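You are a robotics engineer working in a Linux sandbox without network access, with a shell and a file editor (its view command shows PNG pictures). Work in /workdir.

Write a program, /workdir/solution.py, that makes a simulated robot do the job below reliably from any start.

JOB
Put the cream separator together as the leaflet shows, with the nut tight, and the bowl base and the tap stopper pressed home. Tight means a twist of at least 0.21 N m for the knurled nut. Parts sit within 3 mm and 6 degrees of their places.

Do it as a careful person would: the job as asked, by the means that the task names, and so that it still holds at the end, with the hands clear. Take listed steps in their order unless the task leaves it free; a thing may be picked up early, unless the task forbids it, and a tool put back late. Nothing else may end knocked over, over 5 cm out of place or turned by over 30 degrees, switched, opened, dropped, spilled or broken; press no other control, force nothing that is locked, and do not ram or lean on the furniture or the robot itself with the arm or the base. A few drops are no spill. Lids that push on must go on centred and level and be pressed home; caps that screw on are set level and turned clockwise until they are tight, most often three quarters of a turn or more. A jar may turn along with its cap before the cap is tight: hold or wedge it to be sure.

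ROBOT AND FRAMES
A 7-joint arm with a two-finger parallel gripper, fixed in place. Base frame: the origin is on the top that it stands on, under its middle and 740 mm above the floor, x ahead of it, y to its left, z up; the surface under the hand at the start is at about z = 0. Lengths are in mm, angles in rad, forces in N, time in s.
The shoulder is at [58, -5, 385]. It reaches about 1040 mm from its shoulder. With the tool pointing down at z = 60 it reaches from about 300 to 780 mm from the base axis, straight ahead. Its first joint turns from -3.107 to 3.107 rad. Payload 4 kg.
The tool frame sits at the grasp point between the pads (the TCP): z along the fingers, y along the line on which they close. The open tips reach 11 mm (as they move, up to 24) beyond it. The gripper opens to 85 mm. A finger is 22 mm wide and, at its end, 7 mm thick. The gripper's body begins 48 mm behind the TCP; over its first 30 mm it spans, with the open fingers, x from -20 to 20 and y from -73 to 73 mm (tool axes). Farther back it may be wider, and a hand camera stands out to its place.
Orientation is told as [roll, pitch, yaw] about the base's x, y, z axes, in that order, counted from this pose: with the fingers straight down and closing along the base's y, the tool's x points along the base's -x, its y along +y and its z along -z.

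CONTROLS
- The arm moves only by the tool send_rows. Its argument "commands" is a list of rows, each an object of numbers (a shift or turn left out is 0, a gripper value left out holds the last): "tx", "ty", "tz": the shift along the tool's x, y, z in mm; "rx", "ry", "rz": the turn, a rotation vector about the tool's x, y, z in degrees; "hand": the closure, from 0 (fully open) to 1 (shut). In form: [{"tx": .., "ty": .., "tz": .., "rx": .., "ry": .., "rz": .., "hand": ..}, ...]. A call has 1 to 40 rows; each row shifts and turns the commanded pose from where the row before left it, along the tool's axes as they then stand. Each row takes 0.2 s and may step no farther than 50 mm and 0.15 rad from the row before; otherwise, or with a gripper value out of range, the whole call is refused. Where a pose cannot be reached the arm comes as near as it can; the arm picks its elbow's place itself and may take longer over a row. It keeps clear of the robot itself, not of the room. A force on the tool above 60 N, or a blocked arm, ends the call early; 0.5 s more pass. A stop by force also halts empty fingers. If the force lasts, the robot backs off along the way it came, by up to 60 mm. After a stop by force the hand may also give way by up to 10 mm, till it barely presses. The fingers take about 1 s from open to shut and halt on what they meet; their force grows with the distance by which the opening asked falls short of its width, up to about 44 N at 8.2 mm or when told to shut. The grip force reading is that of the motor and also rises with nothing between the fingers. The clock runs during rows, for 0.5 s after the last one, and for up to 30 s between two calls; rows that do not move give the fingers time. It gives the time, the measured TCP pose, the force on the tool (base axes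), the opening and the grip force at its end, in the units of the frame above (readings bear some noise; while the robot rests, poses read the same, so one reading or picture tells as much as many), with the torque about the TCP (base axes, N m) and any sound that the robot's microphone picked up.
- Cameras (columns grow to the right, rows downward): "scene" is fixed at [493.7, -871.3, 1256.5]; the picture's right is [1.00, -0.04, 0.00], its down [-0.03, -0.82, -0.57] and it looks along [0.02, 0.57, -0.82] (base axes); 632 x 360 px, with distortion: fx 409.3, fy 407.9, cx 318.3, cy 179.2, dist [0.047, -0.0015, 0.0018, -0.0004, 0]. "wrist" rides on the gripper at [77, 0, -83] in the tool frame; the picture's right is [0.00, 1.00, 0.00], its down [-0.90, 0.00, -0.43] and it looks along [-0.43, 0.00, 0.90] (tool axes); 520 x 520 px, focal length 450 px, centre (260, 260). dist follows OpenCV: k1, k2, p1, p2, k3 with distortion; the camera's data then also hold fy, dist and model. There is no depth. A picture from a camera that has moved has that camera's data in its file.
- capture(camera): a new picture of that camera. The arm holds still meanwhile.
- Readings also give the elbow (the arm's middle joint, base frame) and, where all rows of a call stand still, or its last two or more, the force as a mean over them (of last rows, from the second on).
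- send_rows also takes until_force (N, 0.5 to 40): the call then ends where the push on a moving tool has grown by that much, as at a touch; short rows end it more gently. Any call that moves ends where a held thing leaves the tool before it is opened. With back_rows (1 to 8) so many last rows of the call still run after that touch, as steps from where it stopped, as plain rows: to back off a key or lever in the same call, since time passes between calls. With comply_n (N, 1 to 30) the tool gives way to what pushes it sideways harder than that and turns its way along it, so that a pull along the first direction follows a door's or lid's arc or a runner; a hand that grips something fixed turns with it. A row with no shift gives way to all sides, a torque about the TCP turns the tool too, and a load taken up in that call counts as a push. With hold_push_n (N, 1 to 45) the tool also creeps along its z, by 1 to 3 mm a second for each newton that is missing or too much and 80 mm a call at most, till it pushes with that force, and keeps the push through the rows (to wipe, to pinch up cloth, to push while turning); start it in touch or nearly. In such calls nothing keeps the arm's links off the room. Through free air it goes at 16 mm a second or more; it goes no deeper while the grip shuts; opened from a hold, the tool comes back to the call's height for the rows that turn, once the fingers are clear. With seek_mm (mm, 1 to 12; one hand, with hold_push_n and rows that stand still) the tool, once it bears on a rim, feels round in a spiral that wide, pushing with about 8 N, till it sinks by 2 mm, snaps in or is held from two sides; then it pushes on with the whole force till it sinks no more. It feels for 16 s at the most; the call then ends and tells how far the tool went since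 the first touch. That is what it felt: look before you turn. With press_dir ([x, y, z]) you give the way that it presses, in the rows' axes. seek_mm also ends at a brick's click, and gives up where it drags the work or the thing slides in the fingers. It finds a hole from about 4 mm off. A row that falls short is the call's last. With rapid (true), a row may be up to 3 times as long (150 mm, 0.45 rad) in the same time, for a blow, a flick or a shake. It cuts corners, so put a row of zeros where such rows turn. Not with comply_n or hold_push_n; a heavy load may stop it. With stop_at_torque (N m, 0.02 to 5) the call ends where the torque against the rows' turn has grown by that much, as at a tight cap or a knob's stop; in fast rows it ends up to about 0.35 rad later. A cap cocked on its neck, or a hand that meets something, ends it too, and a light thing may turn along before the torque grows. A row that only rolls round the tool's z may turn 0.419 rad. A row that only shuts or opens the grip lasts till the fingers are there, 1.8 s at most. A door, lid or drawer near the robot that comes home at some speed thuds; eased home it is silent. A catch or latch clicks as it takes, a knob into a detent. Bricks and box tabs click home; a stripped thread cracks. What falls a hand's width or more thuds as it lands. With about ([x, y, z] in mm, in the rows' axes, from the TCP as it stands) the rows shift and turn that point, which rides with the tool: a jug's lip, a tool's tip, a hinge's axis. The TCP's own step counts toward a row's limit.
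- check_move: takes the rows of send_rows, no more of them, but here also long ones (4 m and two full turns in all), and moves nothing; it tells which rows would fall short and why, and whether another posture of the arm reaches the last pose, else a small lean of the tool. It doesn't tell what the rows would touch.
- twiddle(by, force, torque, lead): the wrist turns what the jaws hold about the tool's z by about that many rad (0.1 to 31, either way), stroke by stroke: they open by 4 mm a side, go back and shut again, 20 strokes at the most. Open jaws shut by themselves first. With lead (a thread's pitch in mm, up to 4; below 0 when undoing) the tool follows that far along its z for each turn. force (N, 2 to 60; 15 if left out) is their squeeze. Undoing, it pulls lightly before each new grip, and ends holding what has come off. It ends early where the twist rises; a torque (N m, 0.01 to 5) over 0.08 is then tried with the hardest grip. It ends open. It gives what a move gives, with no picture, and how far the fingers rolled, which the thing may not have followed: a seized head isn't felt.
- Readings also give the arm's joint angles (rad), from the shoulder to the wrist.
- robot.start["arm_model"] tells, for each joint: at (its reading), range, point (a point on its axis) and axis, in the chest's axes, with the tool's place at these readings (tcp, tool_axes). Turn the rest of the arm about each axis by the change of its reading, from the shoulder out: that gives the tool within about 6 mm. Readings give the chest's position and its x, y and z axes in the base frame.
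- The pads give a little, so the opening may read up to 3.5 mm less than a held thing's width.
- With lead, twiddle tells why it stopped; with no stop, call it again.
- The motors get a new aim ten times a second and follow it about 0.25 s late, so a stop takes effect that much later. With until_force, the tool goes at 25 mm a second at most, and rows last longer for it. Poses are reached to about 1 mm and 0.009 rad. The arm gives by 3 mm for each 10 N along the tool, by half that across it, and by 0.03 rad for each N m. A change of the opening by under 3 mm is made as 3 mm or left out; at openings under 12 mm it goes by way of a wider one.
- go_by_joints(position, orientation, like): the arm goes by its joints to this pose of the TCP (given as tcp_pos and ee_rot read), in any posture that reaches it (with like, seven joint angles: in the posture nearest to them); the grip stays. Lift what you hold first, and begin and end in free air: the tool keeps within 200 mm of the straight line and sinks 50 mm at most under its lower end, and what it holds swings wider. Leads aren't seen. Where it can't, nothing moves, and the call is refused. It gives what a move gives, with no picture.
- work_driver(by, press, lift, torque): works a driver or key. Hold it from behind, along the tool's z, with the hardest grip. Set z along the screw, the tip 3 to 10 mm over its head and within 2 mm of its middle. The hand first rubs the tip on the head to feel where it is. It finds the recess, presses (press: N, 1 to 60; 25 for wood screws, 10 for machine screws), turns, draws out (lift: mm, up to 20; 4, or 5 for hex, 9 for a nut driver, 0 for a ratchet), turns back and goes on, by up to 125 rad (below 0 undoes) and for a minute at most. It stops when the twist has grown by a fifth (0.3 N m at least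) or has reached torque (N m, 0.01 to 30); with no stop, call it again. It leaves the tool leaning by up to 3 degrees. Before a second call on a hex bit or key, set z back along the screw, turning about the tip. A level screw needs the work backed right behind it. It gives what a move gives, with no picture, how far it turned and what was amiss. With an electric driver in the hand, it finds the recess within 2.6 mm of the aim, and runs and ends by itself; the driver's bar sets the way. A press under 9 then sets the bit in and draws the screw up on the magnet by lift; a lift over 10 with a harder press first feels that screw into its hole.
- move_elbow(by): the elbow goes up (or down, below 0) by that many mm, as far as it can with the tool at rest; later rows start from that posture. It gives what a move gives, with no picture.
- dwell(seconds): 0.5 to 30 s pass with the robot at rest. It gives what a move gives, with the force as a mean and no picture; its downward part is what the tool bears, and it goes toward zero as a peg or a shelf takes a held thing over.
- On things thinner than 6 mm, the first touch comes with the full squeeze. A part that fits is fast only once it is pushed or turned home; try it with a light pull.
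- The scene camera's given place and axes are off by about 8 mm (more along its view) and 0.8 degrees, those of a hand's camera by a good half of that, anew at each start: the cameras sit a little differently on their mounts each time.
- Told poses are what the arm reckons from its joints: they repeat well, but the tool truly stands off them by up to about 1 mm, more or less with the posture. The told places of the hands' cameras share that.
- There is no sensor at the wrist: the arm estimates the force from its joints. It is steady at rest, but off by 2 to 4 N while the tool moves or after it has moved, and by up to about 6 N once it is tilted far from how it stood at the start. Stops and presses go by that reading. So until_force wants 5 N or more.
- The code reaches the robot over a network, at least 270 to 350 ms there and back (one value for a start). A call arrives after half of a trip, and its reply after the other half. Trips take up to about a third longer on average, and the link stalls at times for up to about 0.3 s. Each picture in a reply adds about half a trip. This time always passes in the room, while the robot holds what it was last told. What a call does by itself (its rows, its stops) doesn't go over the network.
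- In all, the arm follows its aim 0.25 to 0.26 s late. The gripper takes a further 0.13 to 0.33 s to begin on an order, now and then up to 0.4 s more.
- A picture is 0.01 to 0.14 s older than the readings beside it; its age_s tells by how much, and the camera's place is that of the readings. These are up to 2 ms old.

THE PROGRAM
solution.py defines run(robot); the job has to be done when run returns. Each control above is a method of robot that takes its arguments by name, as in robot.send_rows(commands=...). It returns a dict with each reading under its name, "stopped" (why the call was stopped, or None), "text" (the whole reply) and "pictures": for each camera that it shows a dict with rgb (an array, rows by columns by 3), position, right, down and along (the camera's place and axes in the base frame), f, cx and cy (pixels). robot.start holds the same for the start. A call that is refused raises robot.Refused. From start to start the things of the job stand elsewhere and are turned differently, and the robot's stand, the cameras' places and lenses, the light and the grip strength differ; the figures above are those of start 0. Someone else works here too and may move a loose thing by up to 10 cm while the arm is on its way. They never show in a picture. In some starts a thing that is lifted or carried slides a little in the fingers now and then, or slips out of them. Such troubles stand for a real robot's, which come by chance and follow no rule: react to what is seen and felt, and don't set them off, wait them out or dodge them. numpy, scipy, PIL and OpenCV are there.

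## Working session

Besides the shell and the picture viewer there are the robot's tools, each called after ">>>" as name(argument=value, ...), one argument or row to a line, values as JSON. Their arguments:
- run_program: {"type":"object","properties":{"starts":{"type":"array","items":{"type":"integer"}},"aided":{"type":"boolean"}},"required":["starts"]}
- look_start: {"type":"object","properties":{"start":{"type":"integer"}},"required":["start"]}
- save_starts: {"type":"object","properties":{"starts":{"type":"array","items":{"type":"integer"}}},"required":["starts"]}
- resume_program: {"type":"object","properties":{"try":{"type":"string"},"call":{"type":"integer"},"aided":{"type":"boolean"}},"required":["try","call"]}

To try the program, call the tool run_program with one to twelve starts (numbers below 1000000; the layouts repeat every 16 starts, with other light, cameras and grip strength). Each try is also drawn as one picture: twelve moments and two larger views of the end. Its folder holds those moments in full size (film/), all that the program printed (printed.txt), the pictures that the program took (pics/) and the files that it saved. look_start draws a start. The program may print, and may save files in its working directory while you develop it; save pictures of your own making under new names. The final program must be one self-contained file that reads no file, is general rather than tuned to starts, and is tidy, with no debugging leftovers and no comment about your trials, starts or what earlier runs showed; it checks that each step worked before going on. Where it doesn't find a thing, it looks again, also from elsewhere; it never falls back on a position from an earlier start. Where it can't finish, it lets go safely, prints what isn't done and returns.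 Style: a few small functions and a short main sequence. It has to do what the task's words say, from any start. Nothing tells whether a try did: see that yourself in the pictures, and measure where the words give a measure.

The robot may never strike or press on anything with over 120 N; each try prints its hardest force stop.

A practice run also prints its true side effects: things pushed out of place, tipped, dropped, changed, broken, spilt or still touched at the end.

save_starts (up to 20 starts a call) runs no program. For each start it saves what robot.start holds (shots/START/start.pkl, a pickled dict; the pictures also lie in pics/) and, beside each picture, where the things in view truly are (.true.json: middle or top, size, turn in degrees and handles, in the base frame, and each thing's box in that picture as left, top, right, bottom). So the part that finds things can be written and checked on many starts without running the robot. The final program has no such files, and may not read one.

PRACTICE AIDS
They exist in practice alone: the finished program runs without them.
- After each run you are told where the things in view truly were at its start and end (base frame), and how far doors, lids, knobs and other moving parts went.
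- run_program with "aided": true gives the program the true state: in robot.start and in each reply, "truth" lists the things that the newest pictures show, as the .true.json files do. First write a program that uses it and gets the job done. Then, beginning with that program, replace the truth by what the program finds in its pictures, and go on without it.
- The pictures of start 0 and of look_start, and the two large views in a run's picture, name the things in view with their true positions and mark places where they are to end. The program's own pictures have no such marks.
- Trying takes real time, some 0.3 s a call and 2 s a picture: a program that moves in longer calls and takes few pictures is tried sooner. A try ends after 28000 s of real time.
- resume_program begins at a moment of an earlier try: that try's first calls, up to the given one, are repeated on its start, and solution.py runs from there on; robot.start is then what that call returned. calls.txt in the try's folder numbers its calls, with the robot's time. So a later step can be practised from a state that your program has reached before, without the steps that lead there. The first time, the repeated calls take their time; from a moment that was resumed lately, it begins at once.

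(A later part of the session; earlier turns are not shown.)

```bash
cd /workdir; cat src/c_vision.py
```

```text
# Seeing

NORMALS = [level(heading) * np.sin(tilt) + UP * np.cos(tilt) for tilt in np.arange(0, 1.6, 0.17)
           for heading in np.arange(0, 2 * np.pi, 0.17 / max(np.sin(tilt), 0.01))]


def finger_blocks(opening):
    """Corners of four blocks that cover the fingers and their links, in the tool frame."""
    inner, tip = opening / 2 - 1, tip_reach(opening)
    pad = np.r_[lattice([-12, 12], [inner, inner + 11], [tip + 1]), lattice([-12, 12], [inner, inner + 17], [tip - 40])]
    link = np.r_[lattice([-14, 16], [inner, inner + 28], [tip - 36]), lattice([-19, 19], [inner, 73], [-55])]
    return [block * [1, side, 1] for block in (pad, link) for side in (1, -1)]


def sample(image, pixels):
    flat = pixels.reshape(-1, 2).astype(np.float32)
    rows = np.pad(flat, ((0, 1000 - len(flat) % 1000), (0, 0))).reshape(-1, 1000, 2)
    values = cv2.remap(image, rows, None, cv2.INTER_LINEAR).reshape(-1, *image.shape[2:])
    return values[:len(flat)].reshape(pixels.shape[:-1] + image.shape[2:])


class View:
    """A picture of the hand's camera, and where it was taken."""

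    def __init__(self, picture, pose, opening, mount):
        axes = np.column_stack([picture[name] for name in ("right", "down", "along")])
        self.told = np.array(picture["position"], float), Rotation.from_matrix(axes).as_matrix()
        self.focal, self.middle = picture["f"], np.array([picture["cx"], picture["cy"]]) - 0.5
        self.remount(mount)
        rgb = cv2.GaussianBlur(picture["rgb"].astype(np.float32), (0, 0), 0.8)
        dx, dy = cv2.Sobel(rgb, -1, 1, 0) / 8, cv2.Sobel(rgb, -1, 0, 1) / 8
        self.logs = np.log(rgb + 2)
        self.slopes = np.dstack([(dx * dx - dy * dy).sum(2), 2 * (dx * dy).sum(2), (dx * dx + dy * dy).sum(2)])
        self.clear = np.ones(rgb.shape[:2], np.float32)
        for block in finger_blocks(opening):
            hull = cv2.convexHull(self.pixels(pose[0] + block @ pose[1].T).astype(np.int32))
            cv2.fillConvexPoly(self.clear, hull, 0)
        self.edges = np.nonzero(cv2.Canny(rgb.astype(np.uint8), 25, 60, L2gradient=True) * self.clear)

    def remount(self, mount):
        """Takes in how the camera sits off its told place: a shift and a turn."""
        at, axes = self.told
        self.at, self.axes = at + axes @ mount[:3], axes @ turn(mount[3:])

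    def pixels(self, points):
        local = (points - self.at) @ self.axes
        return local[..., :2] * self.focal / np.maximum(local[..., 2:], 5) + self.middle

    def shows(self, points):
        return sample(self.clear, self.pixels(points)) > 0.99

    def trace(self, points, tangents):
        """The pixels of points on a line, and the line's normals there."""
        pixels = self.pixels(points)
        along = self.pixels(points + tangents) - pixels
        return pixels, along[..., ::-1] * [1, -1] / (np.linalg.norm(along, axis=-1, keepdims=True) + 1e-9)

    def contrast(self, pixels, normals):
        """The squared slopes across and along a line: their difference and their sum."""
        a, b, total = np.moveaxis(sample(self.slopes, pixels), -1, 0)
        x, y = np.moveaxis(normals, -1, 0)
        return a * (x * x - y * y) + 2 * b * x * y, total

    def support(self, points, tangents):
        """For each row of points, the share that lies on edges of the picture."""
        pixels, normals = self.trace(points, tangents)
        across, total = self.contrast(pixels, normals)
        clear = sample(self.clear, pixels)
        return (clear * (across / (total + 12)).clip(0) ** 3).mean(-1) / (clear.mean(-1) + 0.15)


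def colours_at(views, points, facing=UP):
    """The mean log colour of points in the views that show them, and zero where none does."""
    total, count = 0, 1e-6
    for view in views:
        rays = view.at - points
        shown = view.shows(points) & ((rays * facing).sum(-1) > 0.2 * np.linalg.norm(rays, axis=-1))
        total, count = total + shown[..., None] * sample(view.logs, view.pixels(points)), count + shown
    return total / count[..., None]


def off_tint(part, logs):
    red, blue, slack = part.tint
    return np.hypot(logs[..., 0] - logs[..., 1] - red, logs[..., 2] - logs[..., 1] - blue) / slack


def visible_edges(thing, view):
    """Points and tangents, in the thing's frame, of the edges that the view should show."""
    part, eye = thing.part, (view.at - thing.foot) @ thing.axes
    points, tangents = part.rims if eye[2] > 0 else np.hstack([part.rims, part.underside])
    for i in part.sides:
        (radius, top), (_, bottom) = part.outline[i:i + 2]
        around = angle_of(eye) + np.array([1, -1]) * np.arccos(min(1, radius / apart(eye, 0)))
        walls = (level(around) * radius + np.arange(bottom + 1, top, 2)[:, None, None] * UP).reshape(-1, 3)
        points, tangents = np.r_[points, walls], np.r_[tangents, 0 * walls + UP]
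    rays = (eye - points) / np.linalg.norm(eye - points, axis=1, keepdims=True)
    paths = points + np.arange(2, 100, 2)[:, None, None] * rays
    rows, columns = (np.clip(4 * value, 0, 399).astype(int) for value in (paths[..., 2], apart(paths, 0)))
    shown = ~part.section[rows, columns].any(0) & view.shows(thing.place(points))
    return points[shown], tangents[shown]


def match(thing, view, reach):
    """Pairs the thing's edges with the picture's edges within reach pixels of them."""
    points, tangents = visible_edges(thing, view)
    pixels, normals = view.trace(thing.place(points), tangents @ thing.axes.T)
    steps = span(reach + 1, 0.5)
    across, total = view.contrast(pixels[:, None] + steps[:, None] * normals[:, None], normals[:, None])
    slope = np.sqrt(across.clip(0))
    peak = (slope >= np.roll(slope, 1, 1)) & (slope >= np.roll(slope, -1, 1)) & (abs(steps) <= reach)
    merit = (peak & (across > 0.8 * total + 2)) * slope / (slope + 5) / (1 + (steps / reach) ** 2)
    weights = (slope**4 + 1e-9) * (abs(steps - steps[merit.argmax(1), None]) < 1.1)
    found = pixels + normals * (weights @ steps / weights.sum(1))[:, None]
    good = merit.max(1) > 0
    return view, points[good], found[good], normals[good], len(points)


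def misses(thing, matches):
    return np.concatenate([((view.pixels(thing.place(points)) - found) * normals).sum(1)
                           for view, points, found, normals, _ in matches])


def solve(errors, spread):
    """Robust least squares, over changes that are expected to stay within the spread."""
    def residuals(x):
        error = errors(x * spread)
        return np.r_[0.5 * np.sign(error) * np.sqrt(np.log1p((error / 0.6) ** 2)), x]
    return least_squares(residuals, np.zeros(len(spread)), method="lm", max_nfev=200).x * spread


@dataclass
class Fit:
    """A pose, with the number of its edge points that the pictures show and that they should show."""

    thing: Thing
    found: int
    due: int

    @property
    def quality(self):
        return self.found / (self.due + 10)

    @property
    def merit(self):
        return self.found - 0.25 * self.due


def fit(thing, views, lift, tilt):
    """Refines a pose whose height and tilt are that unsure."""
    def changed(x):
        return thing.moved(x[:3], turn(thing.axes[:, :2] @ x[3:]), thing.grip_point)
    x = np.zeros(5)
    for reach in (4, 2.5, 1.5):
        matches = [match(changed(x), view, reach) for view in views]
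        x = solve(lambda x: misses(changed(x), matches), np.array([4, 4, lift, tilt, tilt]))
    return Fit(changed(x), (abs(misses(changed(x), matches)) < 1).sum(), sum(m[-1] for m in matches))


def slide(thing, views, shifts):
    """Moves the thing by the shift that suits the views best, and tells how well it does."""
    scores = []
    for view in views:
        points, tangents = (array[::len(array) // 120 + 1] for array in visible_edges(thing, view))
        if len(points) > 20:
            scores.append(view.support(shifts[:, None] + thing.place(points), tangents @ thing.axes.T))
    scores = sum(scores) / max(len(scores), 1) - 0.003 * np.linalg.norm(shifts, axis=1)
    return thing.moved(shifts[scores.argmax()]), scores.max()


def locate(guesses, views, shifts, lift, tilt):
    """Tries each guess at each shift and refines the best. The first guess has the benefit of the doubt."""
    first, *others = (slide(thing, views, shifts) for thing in guesses)
    others = sorted(others, key=lambda result: -result[1])[:5]
    first, *others = (fit(thing, views, lift, tilt) for thing, _ in (first, *others))
    return max([first, *others], key=lambda result: result.merit + 0.05 * first.due * (result is first))


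def likeness(part, views, feet):
    """For each foot, how well the views agree in colour and edges with the part standing there."""
    found, seen = np.zeros(len(feet)), np.full(len(feet), 0.3)
    points, tangents = (array[::len(array) // 60 + 1] for array in part.rims)
    for view in views:
        inside = np.flatnonzero(view.shows(feet + UP * part.height))
        seen[inside] += 1
        for some in np.array_split(inside, len(inside) // 10000 + 1):
            band = view.pixels(feet[some, None] + circle(*part.paint, 8))
            clear = sample(view.clear, band)
            some = some[(clear * (off_tint(part, sample(view.logs, band)) < 1)).sum(1) > 0.6 * clear.sum(1)]
            found[some] += view.support(feet[some, None] + points, tangents)
    return found / seen


def aligned_to_tube(thing, views, half):
    """Turns a spout about its axis, by up to half, to where the views show its tube."""
    if thing.part.tube is None:
        return thing
    angles = span(half, 0.01)
    strips = lattice(range(66, 103, 6), [-10, -4, 0, 4, 10], [23.5])
    logs = colours_at(views, thing.place(np.array([strips @ turn(UP * a).T for a in angles])))
    hue = np.array(thing.part.tint[:2]) / np.hypot(*thing.part.tint[:2])
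    depth = np.where(logs[..., 1] > 0, (logs[..., ::2] - logs[..., 1:2]) @ hue, np.nan).reshape(len(angles), -1, 5)
    ridge = (depth[..., 1:4].mean(-1) - depth[..., ::4].max(-1)).clip(-0.2, 0.4)
    score = np.convolve(np.nan_to_num(ridge).mean(1), np.hanning(9) / 4, "same")
    return thing if score.max() < 0.07 else thing.moved(0, turn(thing.axes[:, 2] * angles[score.argmax()]))


def calibrate(views, housing):
    """Works out together where the housing stands and how the camera sits on its mount."""
    matches = []
    for view in views:
        if view.shows(housing.place(HOUSING.rims[0])).mean() > 0.6:
            seen = locate([housing], [view], lattice(span(20, 1), span(20, 1), [-6, 0, 6]), 6, 0.01)
            if seen.quality > 0.5:
                matches.append(match(seen.thing, view, 1.5))
    if len(matches) < 4:
        raise Trouble("the housing did not show clearly")

    def errors(x):
        for view in views:
            view.remount(x[3:])
        return misses(housing.moved(x[:3]), matches)
    x = solve(errors, np.array([20, 20, 1.5, 5, 5, 5, 0.01, 0.01, 0.01]))
    errors(x)
    return housing.moved(x[:3]), x[3:]


def find_front(views, foot):
    """The way that the housing's label faces, midway between two of its screws."""
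    angles = np.radians(np.arange(360.0))
    out = level(angles)
    wall, flange = (colours_at(views, foot + out * r + UP * z, out)[:, 1] for r, z in ((59, 35), (65, 10)))
    label = np.where(wall > 0, wall - np.median(wall[wall > 0]), 0).clip(0, 0.6)
    beside = np.array([np.roll(flange, 4), np.roll(flange, -4)])
    screw = (flange - beside.max(0)).clip(0, 0.5) * (beside.min(0) > 0)
    score = sum(np.roll(label, k) for k in range(-35, 36)) + 5 * sum(np.roll(screw, k) for k in range(45, 360, 90))
    return angles[score.argmax()]


def find_leaflet(views, housing):
    """Balls that cover the leaflet, which leans back from a long pale edge behind the housing."""
    strip = lattice(np.arange(-340, -70, 5), span(480, 10), [0])
    best = 0.1, None, None
    for skew in span(0.24, 0.03):
        frame = housing.moved(0, turn(UP * skew))
        behind, before = (colours_at(views, frame.place(strip + [d, 0, 0])) for d in (-5, 5))
        step = (behind - before)[:, 0].clip(-0.3, 0.3) * (behind[:, 0] * before[:, 0] > 0)
        score = cv2.blur(step.reshape(-1, 97), (41, 1), borderType=cv2.BORDER_CONSTANT).ravel()
        best = max(best, (score.max(), frame, strip[score.argmax()]), key=lambda option: option[0])
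    _, frame, middle = best
    if frame is None:
        return np.zeros((0, 4))
    sheet = lattice([-8], span(220, 11), range(0, 280, 11))
    return balls(frame.place(middle + sheet - np.outer(sheet[:, 2], [0.48, 0, 0])), 10)


def find_rack(things):
    """The draining board's long axis, its pegs and balls that cover it, from the discs and the ring on it."""
    discs = np.array([t.foot for t in things if t.part in (DISC, TOP_DISC) and t.foot[2] > 15])
    rings = [t.foot for t in things if t.part is RING]
    if len(discs) < 6 or not rings:
        raise Trouble("the draining board was not found")
    middle = at_height(discs.mean(0), 0)
    frame = turn(UP * angle_of(np.linalg.svd(discs - discs.mean(0))[2][0]))
    frame = frame * np.append(np.sign(((rings[0] - middle) @ frame)[:2]), 1)
    pegs = np.r_[lattice(range(-117, 118, 78), [-38, 38], [9, 18]), lattice([195], [-46], [9, 18])]
    board, rails = lattice(range(-156, 235, 6), span(74, 6.15), [7]), lattice(range(156, 235, 4), [17, 49], [15])
    pegs, board, rails = (middle + points @ frame.T for points in (pegs, board, rails))
    return angle_of(frame[:, 0]), pegs, np.r_[balls(board, 1), balls(pegs, 14), balls(rails, 3)]


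def lying_stopper(head, heading, slope=0.08):
    """The stopper on its side, with its head resting on the table."""
    axes = turn(UP * heading) @ turn([0, np.pi / 2 - slope, 0])
    return Thing(STOPPER, at_height(head, 11) - STOPPER.hold[1] * axes[:, 2], axes)


def find_stopper(views, feet):
    """The stopper, which lies on its side as a dark shape on a lighter ground."""
    shade = colours_at(views, feet + UP * 12)[:, 1]
    heads = feet[(shade > 0) & (shade < np.median(shade[shade > 0]) - 0.45)] + UP * 12
    inside = np.r_[lattice([0], [-6, 6], [0]), lattice([-60, -45, -30, -15, 0], [0], [0])]
    outside = np.r_[lattice([-55, -38, -20], [-12, 12], [0]), lattice([0], [-17, 17], [0]), [[15, 0, 0]]]
    best = 0.25, None
    for angle in np.radians(range(0, 360, 6)) if len(heads) else ():
        spin = turn(UP * angle)
        dark, light = (colours_at(views, heads[:, None] + p @ spin.T)[..., 1] for p in (inside, outside))
        score = np.sort(light)[:, 1:5].mean(1) - np.sort(np.where(dark > 0, dark, 9))[:, -3:].mean(1)
        best = max(best, (score.max(), lying_stopper(heads[score.argmax()], angle)), key=lambda option: option[0])
    return [] if best[1] is None else [best[1]]


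def spaced(things, gap, count):
    """The first of the things that keep a gap from those before them."""
    kept = []
    for thing in things:
        if len(kept) < count and all(np.linalg.norm(thing.middle - other.middle) > gap for other in kept):
            kept.append(thing)
    return kept


def circles_in(view, radius, count):
    """Centres and normals of circles of that radius, at any tilt, that edge points from all round vote for."""
    facing = np.arctan2(*view.slopes[view.edges].T[1::-1]) / 2
    rays = np.column_stack([(np.transpose(view.edges[::-1]) - view.middle) / view.focal, np.ones(len(facing))])
    rays, planes = (np.r_[v, -v] @ view.axes.T for v in (rays, np.cross(rays, level(facing + np.pi / 2))))
    sectors = (np.r_[facing, facing + np.pi] * 4 / np.pi + 8).astype(int) % 8
    best, circles = np.zeros((260, 260), np.float32), np.zeros((260 * 260, 2, 3))
    for normal, z in product(NORMALS, (20, 70)):
        out = np.cross(np.cross(normal, planes), normal)
        out *= radius / np.linalg.norm(out, axis=1, keepdims=True)
        centres = view.at + out + rays * ((z - view.at[2] - out[:, 2]) / rays[:, 2])[:, None]
        cells = np.ravel_multi_index((view.pixels(centres) / 2).astype(int).T, best.shape, mode="clip")
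        votes = np.bincount(cells * 8 + sectors, minlength=best.size * 8).astype(np.float32)
        votes = np.sqrt(cv2.blur(votes.reshape(260, 260, 8), (3, 3))).sum(2).ravel()[cells]
        better = (votes > best.flat[cells]) & view.shows(centres)
        best.flat[cells[better]], circles[cells[better], 0], circles[cells[better], 1] = votes[better], centres[better], normal
    peaks = best * (best == cv2.dilate(best, np.ones((11, 11))))
    return circles[np.argsort(-peaks.ravel())[:count]]


def poses_on(ring, part, view):
    """The poses of a part that would show its rim as this circle, or as the one that looks the same."""
    centre, normal = ring
    back = (view.at - centre) / np.linalg.norm(view.at - centre)
    mirrored = 2 * (normal @ back) * back - normal
    heights = [z for r, z in part.outline if r == part.radius]
    for axis in (normal, -normal, mirrored, -mirrored):
        if axis @ back > 0 or part not in (RING, *DISCS):
            yield Thing(part, centre - axis * (max(heights) if axis @ back > 0 else min(heights)), axes_along(axis))


def is_plausible(thing, views, known):
    """The thing has its colour there, rests on or near the table, and is not in the place of another."""
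    logs = colours_at(views, thing.place(circle(*thing.part.paint, 12)))
    return (np.median(off_tint(thing.part, logs)) < 1.2 and -10 < thing.bottom < 45
            and all(apart(thing.middle, other.middle) > 15 for other in known))


def find_standing(forms, count, views, feet):
    """Scores and poses of a part standing at the likeliest feet, for each height that it may rest at."""
    for part, z in ((part, z) for part in forms for z in part.rests):
        scores = likeness(part, views, feet + UP * z)
        for _ in range(count + 1):
            if scores.max() > 0.2:
                foot = feet[scores.argmax()]
                seen = fit(Thing(part, foot + UP * z, UPRIGHT), views, 0.1, 1e-4)
                scores[apart(feet, foot) < part.radius] = 0
                if seen.quality > part.least:
                    yield seen.quality, seen.thing


def find_fallen(forms, count, views, table, known):
    """Scores and poses of a part that may rest at any height and tilt."""
    tries = []
    for view in views:
        for ring in circles_in(view, forms[0].radius, count + 10):
            for thing in (thing for part in forms for thing in poses_on(ring, part, view)):
                thing, _ = slide(thing, views, np.outer(span(0.12, 0.008), ring[0] - view.at))
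                if is_plausible(thing, views, known) and apart(table, thing.middle).min() < 5:
                    tries.append(slide(thing, views, lattice(span(2, 1), span(2, 1), [0])))
    tries = [thing for thing, _ in sorted(tries, key=lambda result: -result[1])]
    for thing in spaced(tries, 3, 3 * count + 20):
        seen = fit(fit(thing, views, 5, 0.1).thing, views, 5, 0.1)
        score = seen.found / (seen.due + 80)
        if score > 0.36:
            yield score - 0.3 * seen.thing.is_level, seen.thing


def find_things(views, parts, housing, pegs=(), lost=None):
    """Finds the parts round the housing, the large ones first and a lost one last. Bare pegs look like the nut."""
    table = housing.place(lattice(np.arange(-270, 320, 2.5), span(620, 2.5), [0])) * [1, 1, 0]
    feet = table = table[(apart(table, SHOULDER) > 160) & (apart(table, housing.foot) > 75)]
    lost, *kinds = [DISC if part is TOP_DISC else part for part in (lost, *parts)]
    things = []
    for part in sorted(dict.fromkeys(kinds), key=lambda part: (part is lost, part is RING, -part.radius)):
        if part is STOPPER:
            things += find_stopper(views, feet[::2])
            continue
        forms, count = [part, UPTURNED_DISC] if part is DISC else [part], kinds.count(part)
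        ranked = list(find_standing(forms, count, views, feet))
        if part is NUT:
            ranked = [(score, nut) for score, nut in ranked if all(apart(nut.foot, peg) > 24 for peg in pegs)]
        elif part is lost:
            ranked += find_fallen(forms, count, views, table, things)
        for thing in spaced([thing for _, thing in sorted(ranked, key=lambda pair: -pair[0])], 0.8 * part.radius, count):
            things.append(aligned_to_tube(thing, views, 3.3))
            feet = feet[apart(feet, thing.foot) > part.radius + 5]
    discs = [thing for thing in things if thing.part is DISC]
    if discs and TOP_DISC in parts:
        max(discs, key=lambda disc: collar(disc, views)).part = TOP_DISC
    return things


def collar(disc, views):
    """How much better a disc fits as the top disc than as a plain one."""
    top, plain = (fit(replace(disc, part=part), views, 0.1, 1e-4).quality for part in (TOP_DISC, DISC))
    return top - plain
```

```bash
cd /workdir; ls; d=$(ls -d */053_start61 2>/dev/null || ls -d 053_start61); echo $d; ls $d | head -30; cat dev/hook.py; cat dev/state.py; cat dev/show.py; cat dev/multi.py; cat dev/build.sh
```

```text
data
dev
pics
runs
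shots
solution.py
src
src_v1
src_v2
src_v3
src_v4
start0
tmp
runs/053_start61
calls.txt
dev.txt
film
film.png
log.pkl
pics
printed.txt
solution.py
states.pkl


# ---------------- development hook
import pickle, time, sys, traceback
np.set_printoptions(precision=1, suppress=True, linewidth=200)
LOG = []; OUT = open('dev.txt', 'w'); T0 = time.time()
def dbg(*a):
    print(*a, file=OUT, flush=True)
class Spy:
    def __init__(s, r): s.r = r; s.start = r.start; s.Refused = r.Refused; s.n = 0; s.truth = None; s.clock = 0; s.drop = None; s.fallen = None; s.told = set()
    def __getattr__(s, k):
        def f(**kw):
            fault = False
            if k == 'send_rows' and s.drop is not None:
                rows = kw['commands']
                if s.drop < len(rows):
                    rows = [dict(x) for x in rows[:s.drop + 4]]; rows[s.drop]['hand'] = max(0, 1 - (JOB.arm.opening + 8) / 85)
                    s.r.send_rows(commands=rows); s.n += 1; s.drop = None; fault = True
                    kw = dict(commands=[{'hand': float(1 - JOB.arm.asked / 85)}])
                else: s.drop -= len(rows)
            try: r = getattr(s.r, k)(**kw)
            except s.Refused as e: dbg(f"    REFUSED {k} {e}"); raise
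            s.n += 1
            if fault:
                r['stopped'] = 'FAULT'; s.fallen = JOB.held.part.name
            if k == 'capture' and s.fallen:
                T = [x for x in (r.get('truth') or []) if x['name'] == s.fallen and (x['centre'][2] != 27 or x['tilt'])]
                for x in T:
                    m = f"    fell: {x['name']} {np.round(x['centre'])} tilt {x['tilt']}"
                    if m not in s.told and (s.fallen != 'bowl disc' or x['tilt'] or np.hypot(*(np.array(x['centre']) - JOB.bench.housing.foot)[:2]) > 5 and abs(x['centre'][2] - 27) > .6): dbg(m); s.told.add(m)
            if k == 'send_rows' and 'hand' in kw['commands'][0] and not fault and (JOB.arm.asked or 85) < 84 and kw['commands'][0]['hand'] > 1 - JOB.arm.asked / 85 and sys._getframe(2).f_code.co_name == 'pick': s.fallen = None
            pass; s.clock = r.get('clock', s.clock)
            if k == 'capture':
                s.truth = r.get('truth'); s.pic = r['pictures'].get('wrist')
            if k == 'send_rows' and 'left the' in str(r.get('stopped')): s.fallen = JOB.todo[0].name
            if k != 'capture' and (r.get('stopped') or k != 'send_rows') or r.get('heard'):
                why = str(r.get('stopped')).replace('the force on the tool changed by as much as was asked', 'force').split('; the commanded')[0]
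                dbg(f"    #{s.n} {k[:4]} {[b for a,b in kw.items() if a!='commands']} p={r.get('tcp_pos')} F={r.get('ft_force')} w={r.get('gripper_width')} {r.get('heard') or ''} {r.get('fingers rolled','')} {r['joint angles'] if k == 'go_by_joints' else ''} {why[:150]}")
            return r
        return f
_look = Eye.look
def look(s):
    v = _look(s); who = sys._getframe(1).f_code.co_name
    LOG.append(dict(name=who + ' ' + (JOB.todo[0].name if JOB.todo else ''), pic=dict(SPY.pic), r={k: v for k, v in s.arm.reply.items() if k not in ('pictures', 'text')}, truth=SPY.truth, mount=s.mount, call=SPY.n))
    LOG[-1]['pic']['rgb'] = cv2.imencode('.png', SPY.pic['rgb'])[1]
    return v
Eye.look = look
QS = []
_fit = fit
def fit(*a):
    r = _fit(*a); QS.append(r); return r
def _sight(name, n):
    f = getattr(Eye, name)
    def g(s, guess, *a):
        QS.clear(); t = None
        try:
            t = f(s, guess, *a); return t
        finally:
            best = max(QS, key=lambda r: r.merit); u = t or best.thing; tr = ''
            c = u.place(UP * u.part.height / 2) + (u.axes[:, 0] * 29 if u.part.tube else 0)
            T = [x for x in (SPY.truth or []) if x['name'] == u.part.name]
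            if T:
                x = min(T, key=lambda x: np.linalg.norm(c - x['centre'])); tr = f"err {c - x['centre']} tilt {x['tilt']}"
                if u.part.tube: tr += f" yaw {np.degrees(wrap(angle_of(u.axes[:,0]) - np.radians(x['yaw'] + 90))):.1f}"
            dbg(f"  [{len(LOG)-1}] #{SPY.n} {name[6:] or 'loose'}{'' if t else ' NONE'} q={QS[0].quality:.2f}/{best.quality:.2f} d={u.grip_point - guess.grip_point} turn={np.degrees(turn_of(u.axes @ guess.axes.T))} at={u.foot} {tr}")
            for l in LOG[-n:]: l.update(part=u.part.name, guess=(guess.foot, guess.axes), seen=(u.foot, u.axes), q=best.quality, kind=name)
    setattr(Eye, name, g)
for _n, _k in (('sight', 1), ('sight_held', 1), ('sight_askew', 2), ('sight_seated', 2)): _sight(_n, _k)
def _wrap(name, show):
    f = getattr(Job, name)
    def g(s, *a, **k):
        r = f(s, *a, **k); m = show(s, r, *a)
        if m: dbg(m)
        return r
    setattr(Job, name, g)
_wrap('pick', lambda s, r, p: f"  picked cost={p.cost:.1f} swing={wrap(p.grasp[0]-bearing(p.thing.foot)):.2f} lean={p.grasp[1]:.2f} side={p.grasp[2]} hold={p.thing.part.hold[1]} w={s.arm.opening}" + (f" goal={p.goal.middle} tilt={p.goal.tilt:.2f} fall={p.goal.bottom:.0f}" if apart(p.goal.foot, s.bench.housing.foot) > 20 else ""))
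_wrap('lower', lambda s, r, g: f"  lowered {'ok' if r else 'FAILED'} swing={wrap(tool_angles(s.arm.axes)[0]-bearing(s.arm.point)):.2f} lean={tool_angles(s.arm.axes)[1]:.2f} dz={s.arm.point[2]-carrying(s.held, g)[0][2]:.1f} miss={(s.held.carried_to(s.arm.pose).foot-g.foot)[:2]}")
_find_things = find_things
def find_things(views, parts, housing, pegs=(), lost=None):
    r = _find_things(views, parts, housing, pegs, lost)
    dbg(f"loose {len(r)}/{len(parts)} " + ' '.join(f"{t.part.name[-8:]}{t.foot.round().astype(int)}{f'/{np.degrees(t.tilt):.0f}' if t.tilt > .003 else ''}" for t in r if len(parts) == 19 or parts[0].name[-4:] == t.part.name[-4:])); return r
_wrap('take_stock', lambda s, r: f"housing {s.bench.housing.foot} front {np.degrees(angle_of(s.bench.housing.axes[:,0])):.0f} mount {s.eye.mount*[1,1,1,1e3,1e3,1e3]}")
_seat = Job.seat
def seat(s, part):
    dbg(f"== {part.name} #{SPY.n} t={SPY.clock} real={time.time()-T0:.0f} cpu={time.process_time():.0f}")
    if part in (STOPPER,) and 'truth' in SPY.start: SPY.capture(camera='scene')
    STATES[SPY.n] = pickle.dumps(({k: _pack(v) for k, v in s.bench.__dict__.items()}, s.eye.mount, _pack(s.todo)))
    return _seat(s, part)
Job.seat = seat
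STATES = {}
def _pack(v):
    if isinstance(v, Thing): return ('T', v.part.name, v.foot, v.axes)
    if isinstance(v, Part): return ('P', v.name)
    if isinstance(v, list): return [_pack(x) for x in v]
    return v
def _unpack(v):
    P = {p.name: p for p in LEAFLET_ORDER + [HOUSING, UPTURNED_DISC]}
    if isinstance(v, tuple) and v and isinstance(v[0], str): return Thing(P[v[1]], v[2], v[3]) if v[0] == 'T' else P[v[1]]
    if isinstance(v, list): return [_unpack(x) for x in v]
    return v
_init = Job.__init__
def init(s, r):
    global JOB; JOB = s; _init(s, r)
Job.__init__ = init
FAULTS = 0
_travel = Job.travel
DROPPED = set()
def travel(s, point, axes, clearance=45, step=40):
    key = len(s.todo)
    if FAULTS and s.arm.load is not None and key not in DROPPED:
        DROPPED.add(key); rng = np.random.default_rng(int(abs(SPY.start['tcp_pos'][1] * 10 + s.bench.pegs[-1][0] * 100)) + key)
        if rng.random() < (FAULTS if s.held.part is not DISC else FAULTS / 2):
            R = [s.arm.aim, *s.bench.route(s.arm.aim, (point, axes), clearance)]
            n = sum(len(between(a, b, 20 if i == 0 else step)) for i, (a, b) in enumerate(zip(R, R[1:])))
            SPY.drop = int(rng.integers(max(n - 3, 1)))
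    c = max(crowding(p, 60, s.bench.leaflet) for p in poses_along(s.bench.route(s.arm.aim, (point, axes), clearance)))
    if c > 0.05: dbg(f"    leaflet {c:.2f} {sys._getframe(1).f_code.co_name} {s.arm.aim[0]} -> {point}")
    try: _travel(s, point, axes, clearance, step)
    finally: SPY.drop = None
Job.travel = travel
_move = Arm.move
def move(s, point, axes=None, step=40):
    try: _move(s, point, axes, step)
    except Trouble as t:
        if 'get where' in str(t): dbg(f"    short: {point} at {s.point} q={np.round(s.reply['joint angles'],2).tolist()} {s.reply['text'][:200]}")
        raise
Arm.move = move
_print = print
def print(*a, **k):
    _print(*a, **k)
    if 'file' not in k: _print('!!', *a, file=OUT, flush=True)
_run = run
RESUME = None; STOP = 99
def run(robot):
    global SPY, LEAFLET_ORDER
    SPY = Spy(robot)
    if RESUME:
        bench, mount, todo = pickle.loads(RESUME)
        bench = {k: _unpack(v) for k, v in bench.items()}; todo = _unpack(todo)
        def take_stock(s):
            s.bench = Bench.__new__(Bench); s.bench.__dict__.update(bench); s.eye.mount = mount; s.todo = list(todo)
        Job.take_stock = take_stock
        LEAFLET_ORDER = list(todo)[:STOP]
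    try:
        _run(SPY)
    finally:
        dbg(f"end #{SPY.n} t={SPY.clock} real={time.time()-T0:.0f} cpu={time.process_time():.0f}")
        pickle.dump(LOG, open('log.pkl', 'wb')); pickle.dump(STATES, open('states.pkl', 'wb'))
import sys,glob,pickle
sys.path.insert(0,'/workdir/dev')
from off import *
exec(''.join(open('/workdir/src/'+f).read() for f in ('a_parts.py','b_arm.py','c_vision.py','d_job.py')))
P={p.name:p for p in LEAFLET_ORDER+[HOUSING]+DISCS}
def unpack(v):
    if isinstance(v, tuple) and v and isinstance(v[0], str): return Thing(P[v[1]], v[2], v[3]) if v[0] == 'T' else P[v[1]]
    if isinstance(v, list): return [unpack(x) for x in v]
    return v
def state(run,n=-1):
    S=pickle.load(open(f'/workdir/runs/{run}/states.pkl','rb'))
    b,m,t=pickle.loads(S[sorted(S)[n]] if n not in S else S[n])
    bench=Bench.__new__(Bench); bench.__dict__.update({k:unpack(v) for k,v in b.items()})
    return bench,m,unpack(t)
def view_of(l):
    p,a,w=pose_of(l); return View(l['pic'],(p,a),w,l['mount'])
import sys,glob
sys.path.insert(0,'/workdir/dev')
from off import *
exec(open('/workdir/src/a_parts.py').read()+open('/workdir/src/b_arm.py').read()+open('/workdir/src/c_vision.py').read())
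P={p.name:p for p in LEAFLET_ORDER+[UPTURNED_DISC]}
d=sorted(glob.glob(f'/workdir/runs/{sys.argv[1]}*'))[0]
L=load(d); ims=[]
for i in map(int,sys.argv[2:]):
    l=L[i]; p,a,w=pose_of(l); v=View(l['pic'],(p,a),w,l['mount']); im=l['pic']['rgb'].copy()
    im=(255*(im/255.)**0.7).astype(np.uint8)
    if 'seen' in l:
        for key,c in (('guess',(255,0,0)),('seen',(0,255,0))):
            t=Thing(P[l['part']],*l[key]); pts,_=visible_edges(t,v)
            for q in v.pixels(t.place(pts))[::2]: 
                x,y=int(round(q[0])),int(round(q[1]))
                if 0<=x<520 and 0<=y<520: cv2.circle(im,(x,y),1,c,-1)
    im=np.ascontiguousarray(im); cv2.putText(im,f"{i} {l['name']}",(5,15),0,0.5,(255,255,0),1)
    ims.append(im)
sheet(ims,min(len(ims),3),name='/workdir/tmp/s.png',flip=False)
"""multi.py run:call[:stop] ... -> solution.py that resumes the right state by the clock"""
import sys,pickle,subprocess
subprocess.run(['bash','dev/build.sh'])
out={}
for a in sys.argv[1:]:
    run,call,*stop=a.split(':'); call=int(call)
    S=pickle.load(open(f'runs/{run}/states.pkl','rb')); b,m,t=pickle.loads(S[max(k for k in S if k<=call)])
    if 'socket' in b: r=b['rack']; b['pegs']=r[r[:,3]==14,:3]
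    clock=[float(l.split()[1]) for l in open(f'runs/{run}/calls.txt') if l.split()[0]==str(call)][0]
    out[clock]=(pickle.dumps((b,m,t)),int(stop[0]) if stop else 1); print(run,call,clock,t[0])
open('solution.py','a').write(f'''CASES = {out!r}
_run2 = run
def run(robot):
    global RESUME, STOP
    RESUME, STOP = CASES[min(CASES, key=lambda c: abs(c - robot.start['clock']))]
    _run2(robot)
''')
cd /workdir
cat src/a_parts.py src/b_arm.py src/c_vision.py src/d_job.py > solution.py
[ "$1" = final ] && exit
cat dev/hook.py >> solution.py
[ -n "$FAULTS" ] && echo "FAULTS = $FAULTS" >> solution.py
[ -n "$STOP" ] && echo "STOP = $STOP" >> solution.py
if [ -n "$1" ]; then python3 - "$1" "$2" >> solution.py <<'P'
import sys,pickle,glob
S=pickle.load(open(sorted(glob.glob(f'runs/{sys.argv[1]}*/states.pkl'))[0],'rb'))
b,m,t=pickle.loads(S[int(sys.argv[2])])
if 'socket' in b:
    r=b['rack']; b['pegs']=r[r[:,3]==14,:3]
print('RESUME =',repr(pickle.dumps((b,m,t))))
P
fi
python3 -c "import solution"; rm -f dev.txt
```

```bash
cd /workdir; sed -n '/== tap stopper/,$p' runs/053_start61/dev.txt | cut -c1-260; python3 dev/show.py 053_start61 113 114 128 129 160 161
```

```text
== tap stopper #532 t=1077.1 real=2192 cpu=121
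  [114] #538 askew q=0.56/0.62 d=[4.2 2.4 0.1] turn=[-0.7  0.8  2.7] at=[ 181.6 -374.9    6.7] 
    #542 send [8] p=[209.5, -358.6, 34.4] F=[3.1, 1.0, 2.0] w=22.8    stopped in row 11: force
!! tap stopper: the fingers met something on their way down
  [116] #551 seated NONE q=0.10/0.16 d=[ 14.7 -10.9  -5.5] turn=[2.1 4.8 0. ] at=[522.   39.3 178.7] 
  [118] #556 seated NONE q=0.11/0.13 d=[-1.3  2.4 -1.1] turn=[-4.   0.8 -0. ] at=[511.1  44.9 182.9] 
loose 1/1  stopper[ 174 -376    5]/85
  [128] #580 askew q=0.53/0.58 d=[5.7 1.5 7.8] turn=[ 1.5 -2.9  2.4] at=[ 181.6 -376.9    9. ] 
  [129] #583 loose q=0.48/0.48 d=[-3.1  0.3 -0. ] turn=[ 0.1 -0.3  0.2] at=[ 178.6 -376.7    8.6] 
    #585 send [8] p=[243.8, -335.0, 55.0] F=[1.8, 0.8, 1.8] w=33.2    stopped in row 10: force
!! tap stopper: the fingers met something on their way down
    #589 go_b [[520.0, 0.0, 380.0], [0, 0, 3.141592653589793], [0, 0.3, 0, 1.6, 0, 1.25, 0]] p=[520.1, 0.1, 379.7] F=[1.1, -0.9, -0.3] w=44.0   [0.065, 0.382, 0.098, 1.466, -0.037, 1.295, 0.038] None
  [131] #595 seated NONE q=0.11/0.17 d=[10.1 12.7 -3.3] turn=[-4.9  0.7 -0. ] at=[522.6  54.  180.8] 
  [133] #600 seated NONE q=0.11/0.12 d=[-2.1  2.  -1.4] turn=[-3.8  0.5 -0. ] at=[510.7  44.7 182.6] 
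loose 1/1  stopper[ 176 -381    5]/85
  [143] #624 askew q=0.52/0.59 d=[8.3 2.4 0.1] turn=[-0.6  1.2 -3.1] at=[ 182.2 -375.1    7. ] 
    #628 send [8] p=[208.7, -358.6, 33.9] F=[1.3, -0.8, 1.8] w=22.4    stopped in row 11: force
  picked cost=11.1 swing=1.82 lean=-0.50 side=1 hold=26 w=12.0 goal=[539.8 210.9   8.4] tilt=1.49 fall=-0
  [144] #635 held q=0.10/0.63 d=[-2.7 -0.8 -0.2] turn=[  2.3 -11.1   0.1] at=[498.5 202.2 267.1] 
    short: [538.1 210.8 294.8] at [532.2 208.7 296.2] q=[0.32, 1.08, -0.15, 0.58, 0.01, 2.05, -0.23] clock: 1320.9
tcp_pos: [532.2, 208.7, 296.2]
ee_rot: [0.003, -0.581, -2.944]
ft_force: [1.7, -0.3, -0.3]
moment: [0.08, 0.23, -0.09]
gripper_width: 12.0
grip_force: 31.5
joint angles: [0.325, 1.084, -
!! tap stopper: the arm did not get where it was sent
  [145] #642 held q=0.62/0.66 d=[-0.1  0.8 -0. ] turn=[-0.2  0.3  0.1] at=[ 180.6 -374.2  125.5] 
    #644 send [7] p=[214.5, -354.0, 34.0] F=[2.5, 1.0, 2.5] w=12.0    stopped in row 13: force
  lowered ok swing=1.73 lean=-0.70 dz=0.8 miss=[-0.4  0.6]
  [147] #655 seated NONE q=0.10/0.15 d=[10.1 12.4 -2.9] turn=[-1.6  3.2 -0. ] at=[519.4  57.9 181.1] 
  [149] #660 seated NONE q=0.10/0.11 d=[ 4.  -3.6  2.6] turn=[1.6 3.9 0. ] at=[512.4  45.9 186.7] 
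loose 1/1  stopper[ 183 -371    5]/85
  [159] #684 askew q=0.55/0.64 d=[-1.5 -1.4  8. ] turn=[ 2.9 -5.6  3.5] at=[ 184.5 -375.3    5.4] 
  [160] #687 loose q=0.69/0.69 d=[-2.3  0.2 -0. ] turn=[ 0.2 -0.2 -0. ] at=[ 182.3 -375.     5. ] 
    #689 send [8] p=[243.8, -333.2, 54.2] F=[2.4, 2.4, 2.9] w=32.4    stopped in row 10: force
!! tap stopper: the fingers met something on their way down
    #693 go_b [[520.0, 0.0, 380.0], [0, 0, 3.141592653589793], [0, 0.3, 0, 1.6, 0, 1.25, 0]] p=[519.6, 0.3, 380.0] F=[0.5, -0.6, -0.2] w=43.6   [0.065, 0.38, 0.096, 1.468, -0.035, 1.293, 0.035] None
  [162] #699 seated NONE q=0.09/0.15 d=[10.6 12.6 -2.2] turn=[-2.2  3.2  0. ] at=[519.9  57.3 181.8] 
  [164] #704 seated NONE q=0.10/0.10 d=[-2.5 -6.6 -0.4] turn=[4.7 0.1 0. ] at=[510.8  46.8 183.7] 
loose 1/1  stopper[ 174 -376    5]/85
  [174] #728 askew q=0.57/0.57 d=[6.5 5.8 0.1] turn=[-0.9  1.   3.8] at=[ 182.9 -374.4    7. ] 
  [175] #731 loose q=0.49/0.49 d=[-5.6 -5.6  0. ] turn=[ 0.1 -0.2 -0.2] at=[ 177.3 -379.9    6.9] 
    #733 send [8] p=[202.4, -363.7, 34.5] F=[1.8, 0.6, 0.1] w=22.8    stopped in row 11: force
!! tap stopper: the fingers met something on their way down
  [177] #742 seated NONE q=0.09/0.17 d=[11.4 12.2 -0.8] turn=[-1.8  3.2 -0. ] at=[520.8  57.4 183.2] 
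  [179] #747 seated NONE q=0.11/0.12 d=[ 4.9 -4.   0.7] turn=[2.  3.8 0. ] at=[513.5  46.  184.8] 
loose 1/1  stopper[ 169 -378    5]/85
  [189] #771 askew q=0.30/0.62 d=[9.5 4.1 8. ] turn=[ 2.9 -5.5  3.5] at=[ 181.4 -377.1    5.5] 
  [190] #774 loose q=0.68/0.68 d=[-2.4  0.3 -0. ] turn=[ 0.2 -0.3 -0. ] at=[ 179.1 -376.7    5.1] 
    #776 send [8] p=[241.0, -335.9, 54.7] F=[1.6, 0.2, -0.4] w=32.4    stopped in row 10: force
!! tap stopper: the fingers met something on their way down
    #780 go_b [[520.0, 0.0, 380.0], [0, 0, 3.141592653589793], [0, 0.3, 0, 1.6, 0, 1.25, 0]] p=[519.8, -0.2, 380.0] F=[1.4, 0.3, -0.6] w=43.6   [0.086, 0.382, 0.126, 1.464, -0.044, 1.299, 0.04] None
  [192] #786 seated NONE q=0.10/0.16 d=[10.9 12.3 -0.8] turn=[-1.9  3.4 -0. ] at=[520.   57.3 183.2] 
  [194] #791 seated NONE q=0.10/0.13 d=[-1.7  1.9 -1.2] turn=[-3.8  0.9 -0. ] at=[510.6  44.6 182.8] 
loose 1/1  stopper[ 177 -372    5]/85
  [204] #815 askew q=0.30/0.64 d=[ 0.1 -2.8  8. ] turn=[ 2.7 -5.3  3.5] at=[ 180.7 -378.5    5.9] 
  [205] #818 loose q=0.71/0.71 d=[-1.8 -0.9 -0. ] turn=[ 0.2 -0.3 -0.1] at=[ 178.9 -379.3    5.4] 
    #820 send [8] p=[242.3, -337.8, 55.4] F=[1.5, 0.2, 1.8] w=33.2    stopped in row 10: force
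!! tap stopper: the fingers met something on their way down
  [207] #829 seated NONE q=0.11/0.16 d=[11.3 12.1 -3.2] turn=[-1.5  3.3 -0. ] at=[520.5  57.7 180.8] 
  [209] #834 seated NONE q=0.11/0.12 d=[5.4 0.1 1.5] turn=[-2.8  4.2  0. ] at=[513.5  44.  185.6] 
loose 1/1  stopper[ 174 -376    5]/85
  [219] #858 askew q=0.55/0.64 d=[3.1 2.7 8.1] turn=[ 2.9 -5.6  3.6] at=[ 180.3 -376.7    5.5] 
  [220] #861 loose q=0.69/0.69 d=[-2.3 -1.9 -0. ] turn=[ 0.1 -0.2 -0. ] at=[ 178.1 -378.5    5.2] 
    #863 send [8] p=[240.2, -337.6, 54.9] F=[2.2, 0.6, 0.4] w=32.4    stopped in row 10: force
!! tap stopper: the fingers met something on their way down
  [222] #872 seated NONE q=0.11/0.18 d=[11.1 12.3 -2.3] turn=[-1.8  3.4 -0. ] at=[520.3  57.5 181.7] 
  [224] #877 seated NONE q=0.10/0.11 d=[-1.8  2.5 -1.4] turn=[-4.2  0.4 -0. ] at=[511.2  44.7 182.7] 
!! Stopped: the tap stopper could not be put in. Not done: tap stopper.
end #879 t=1844.7 real=2929 cpu=211
```

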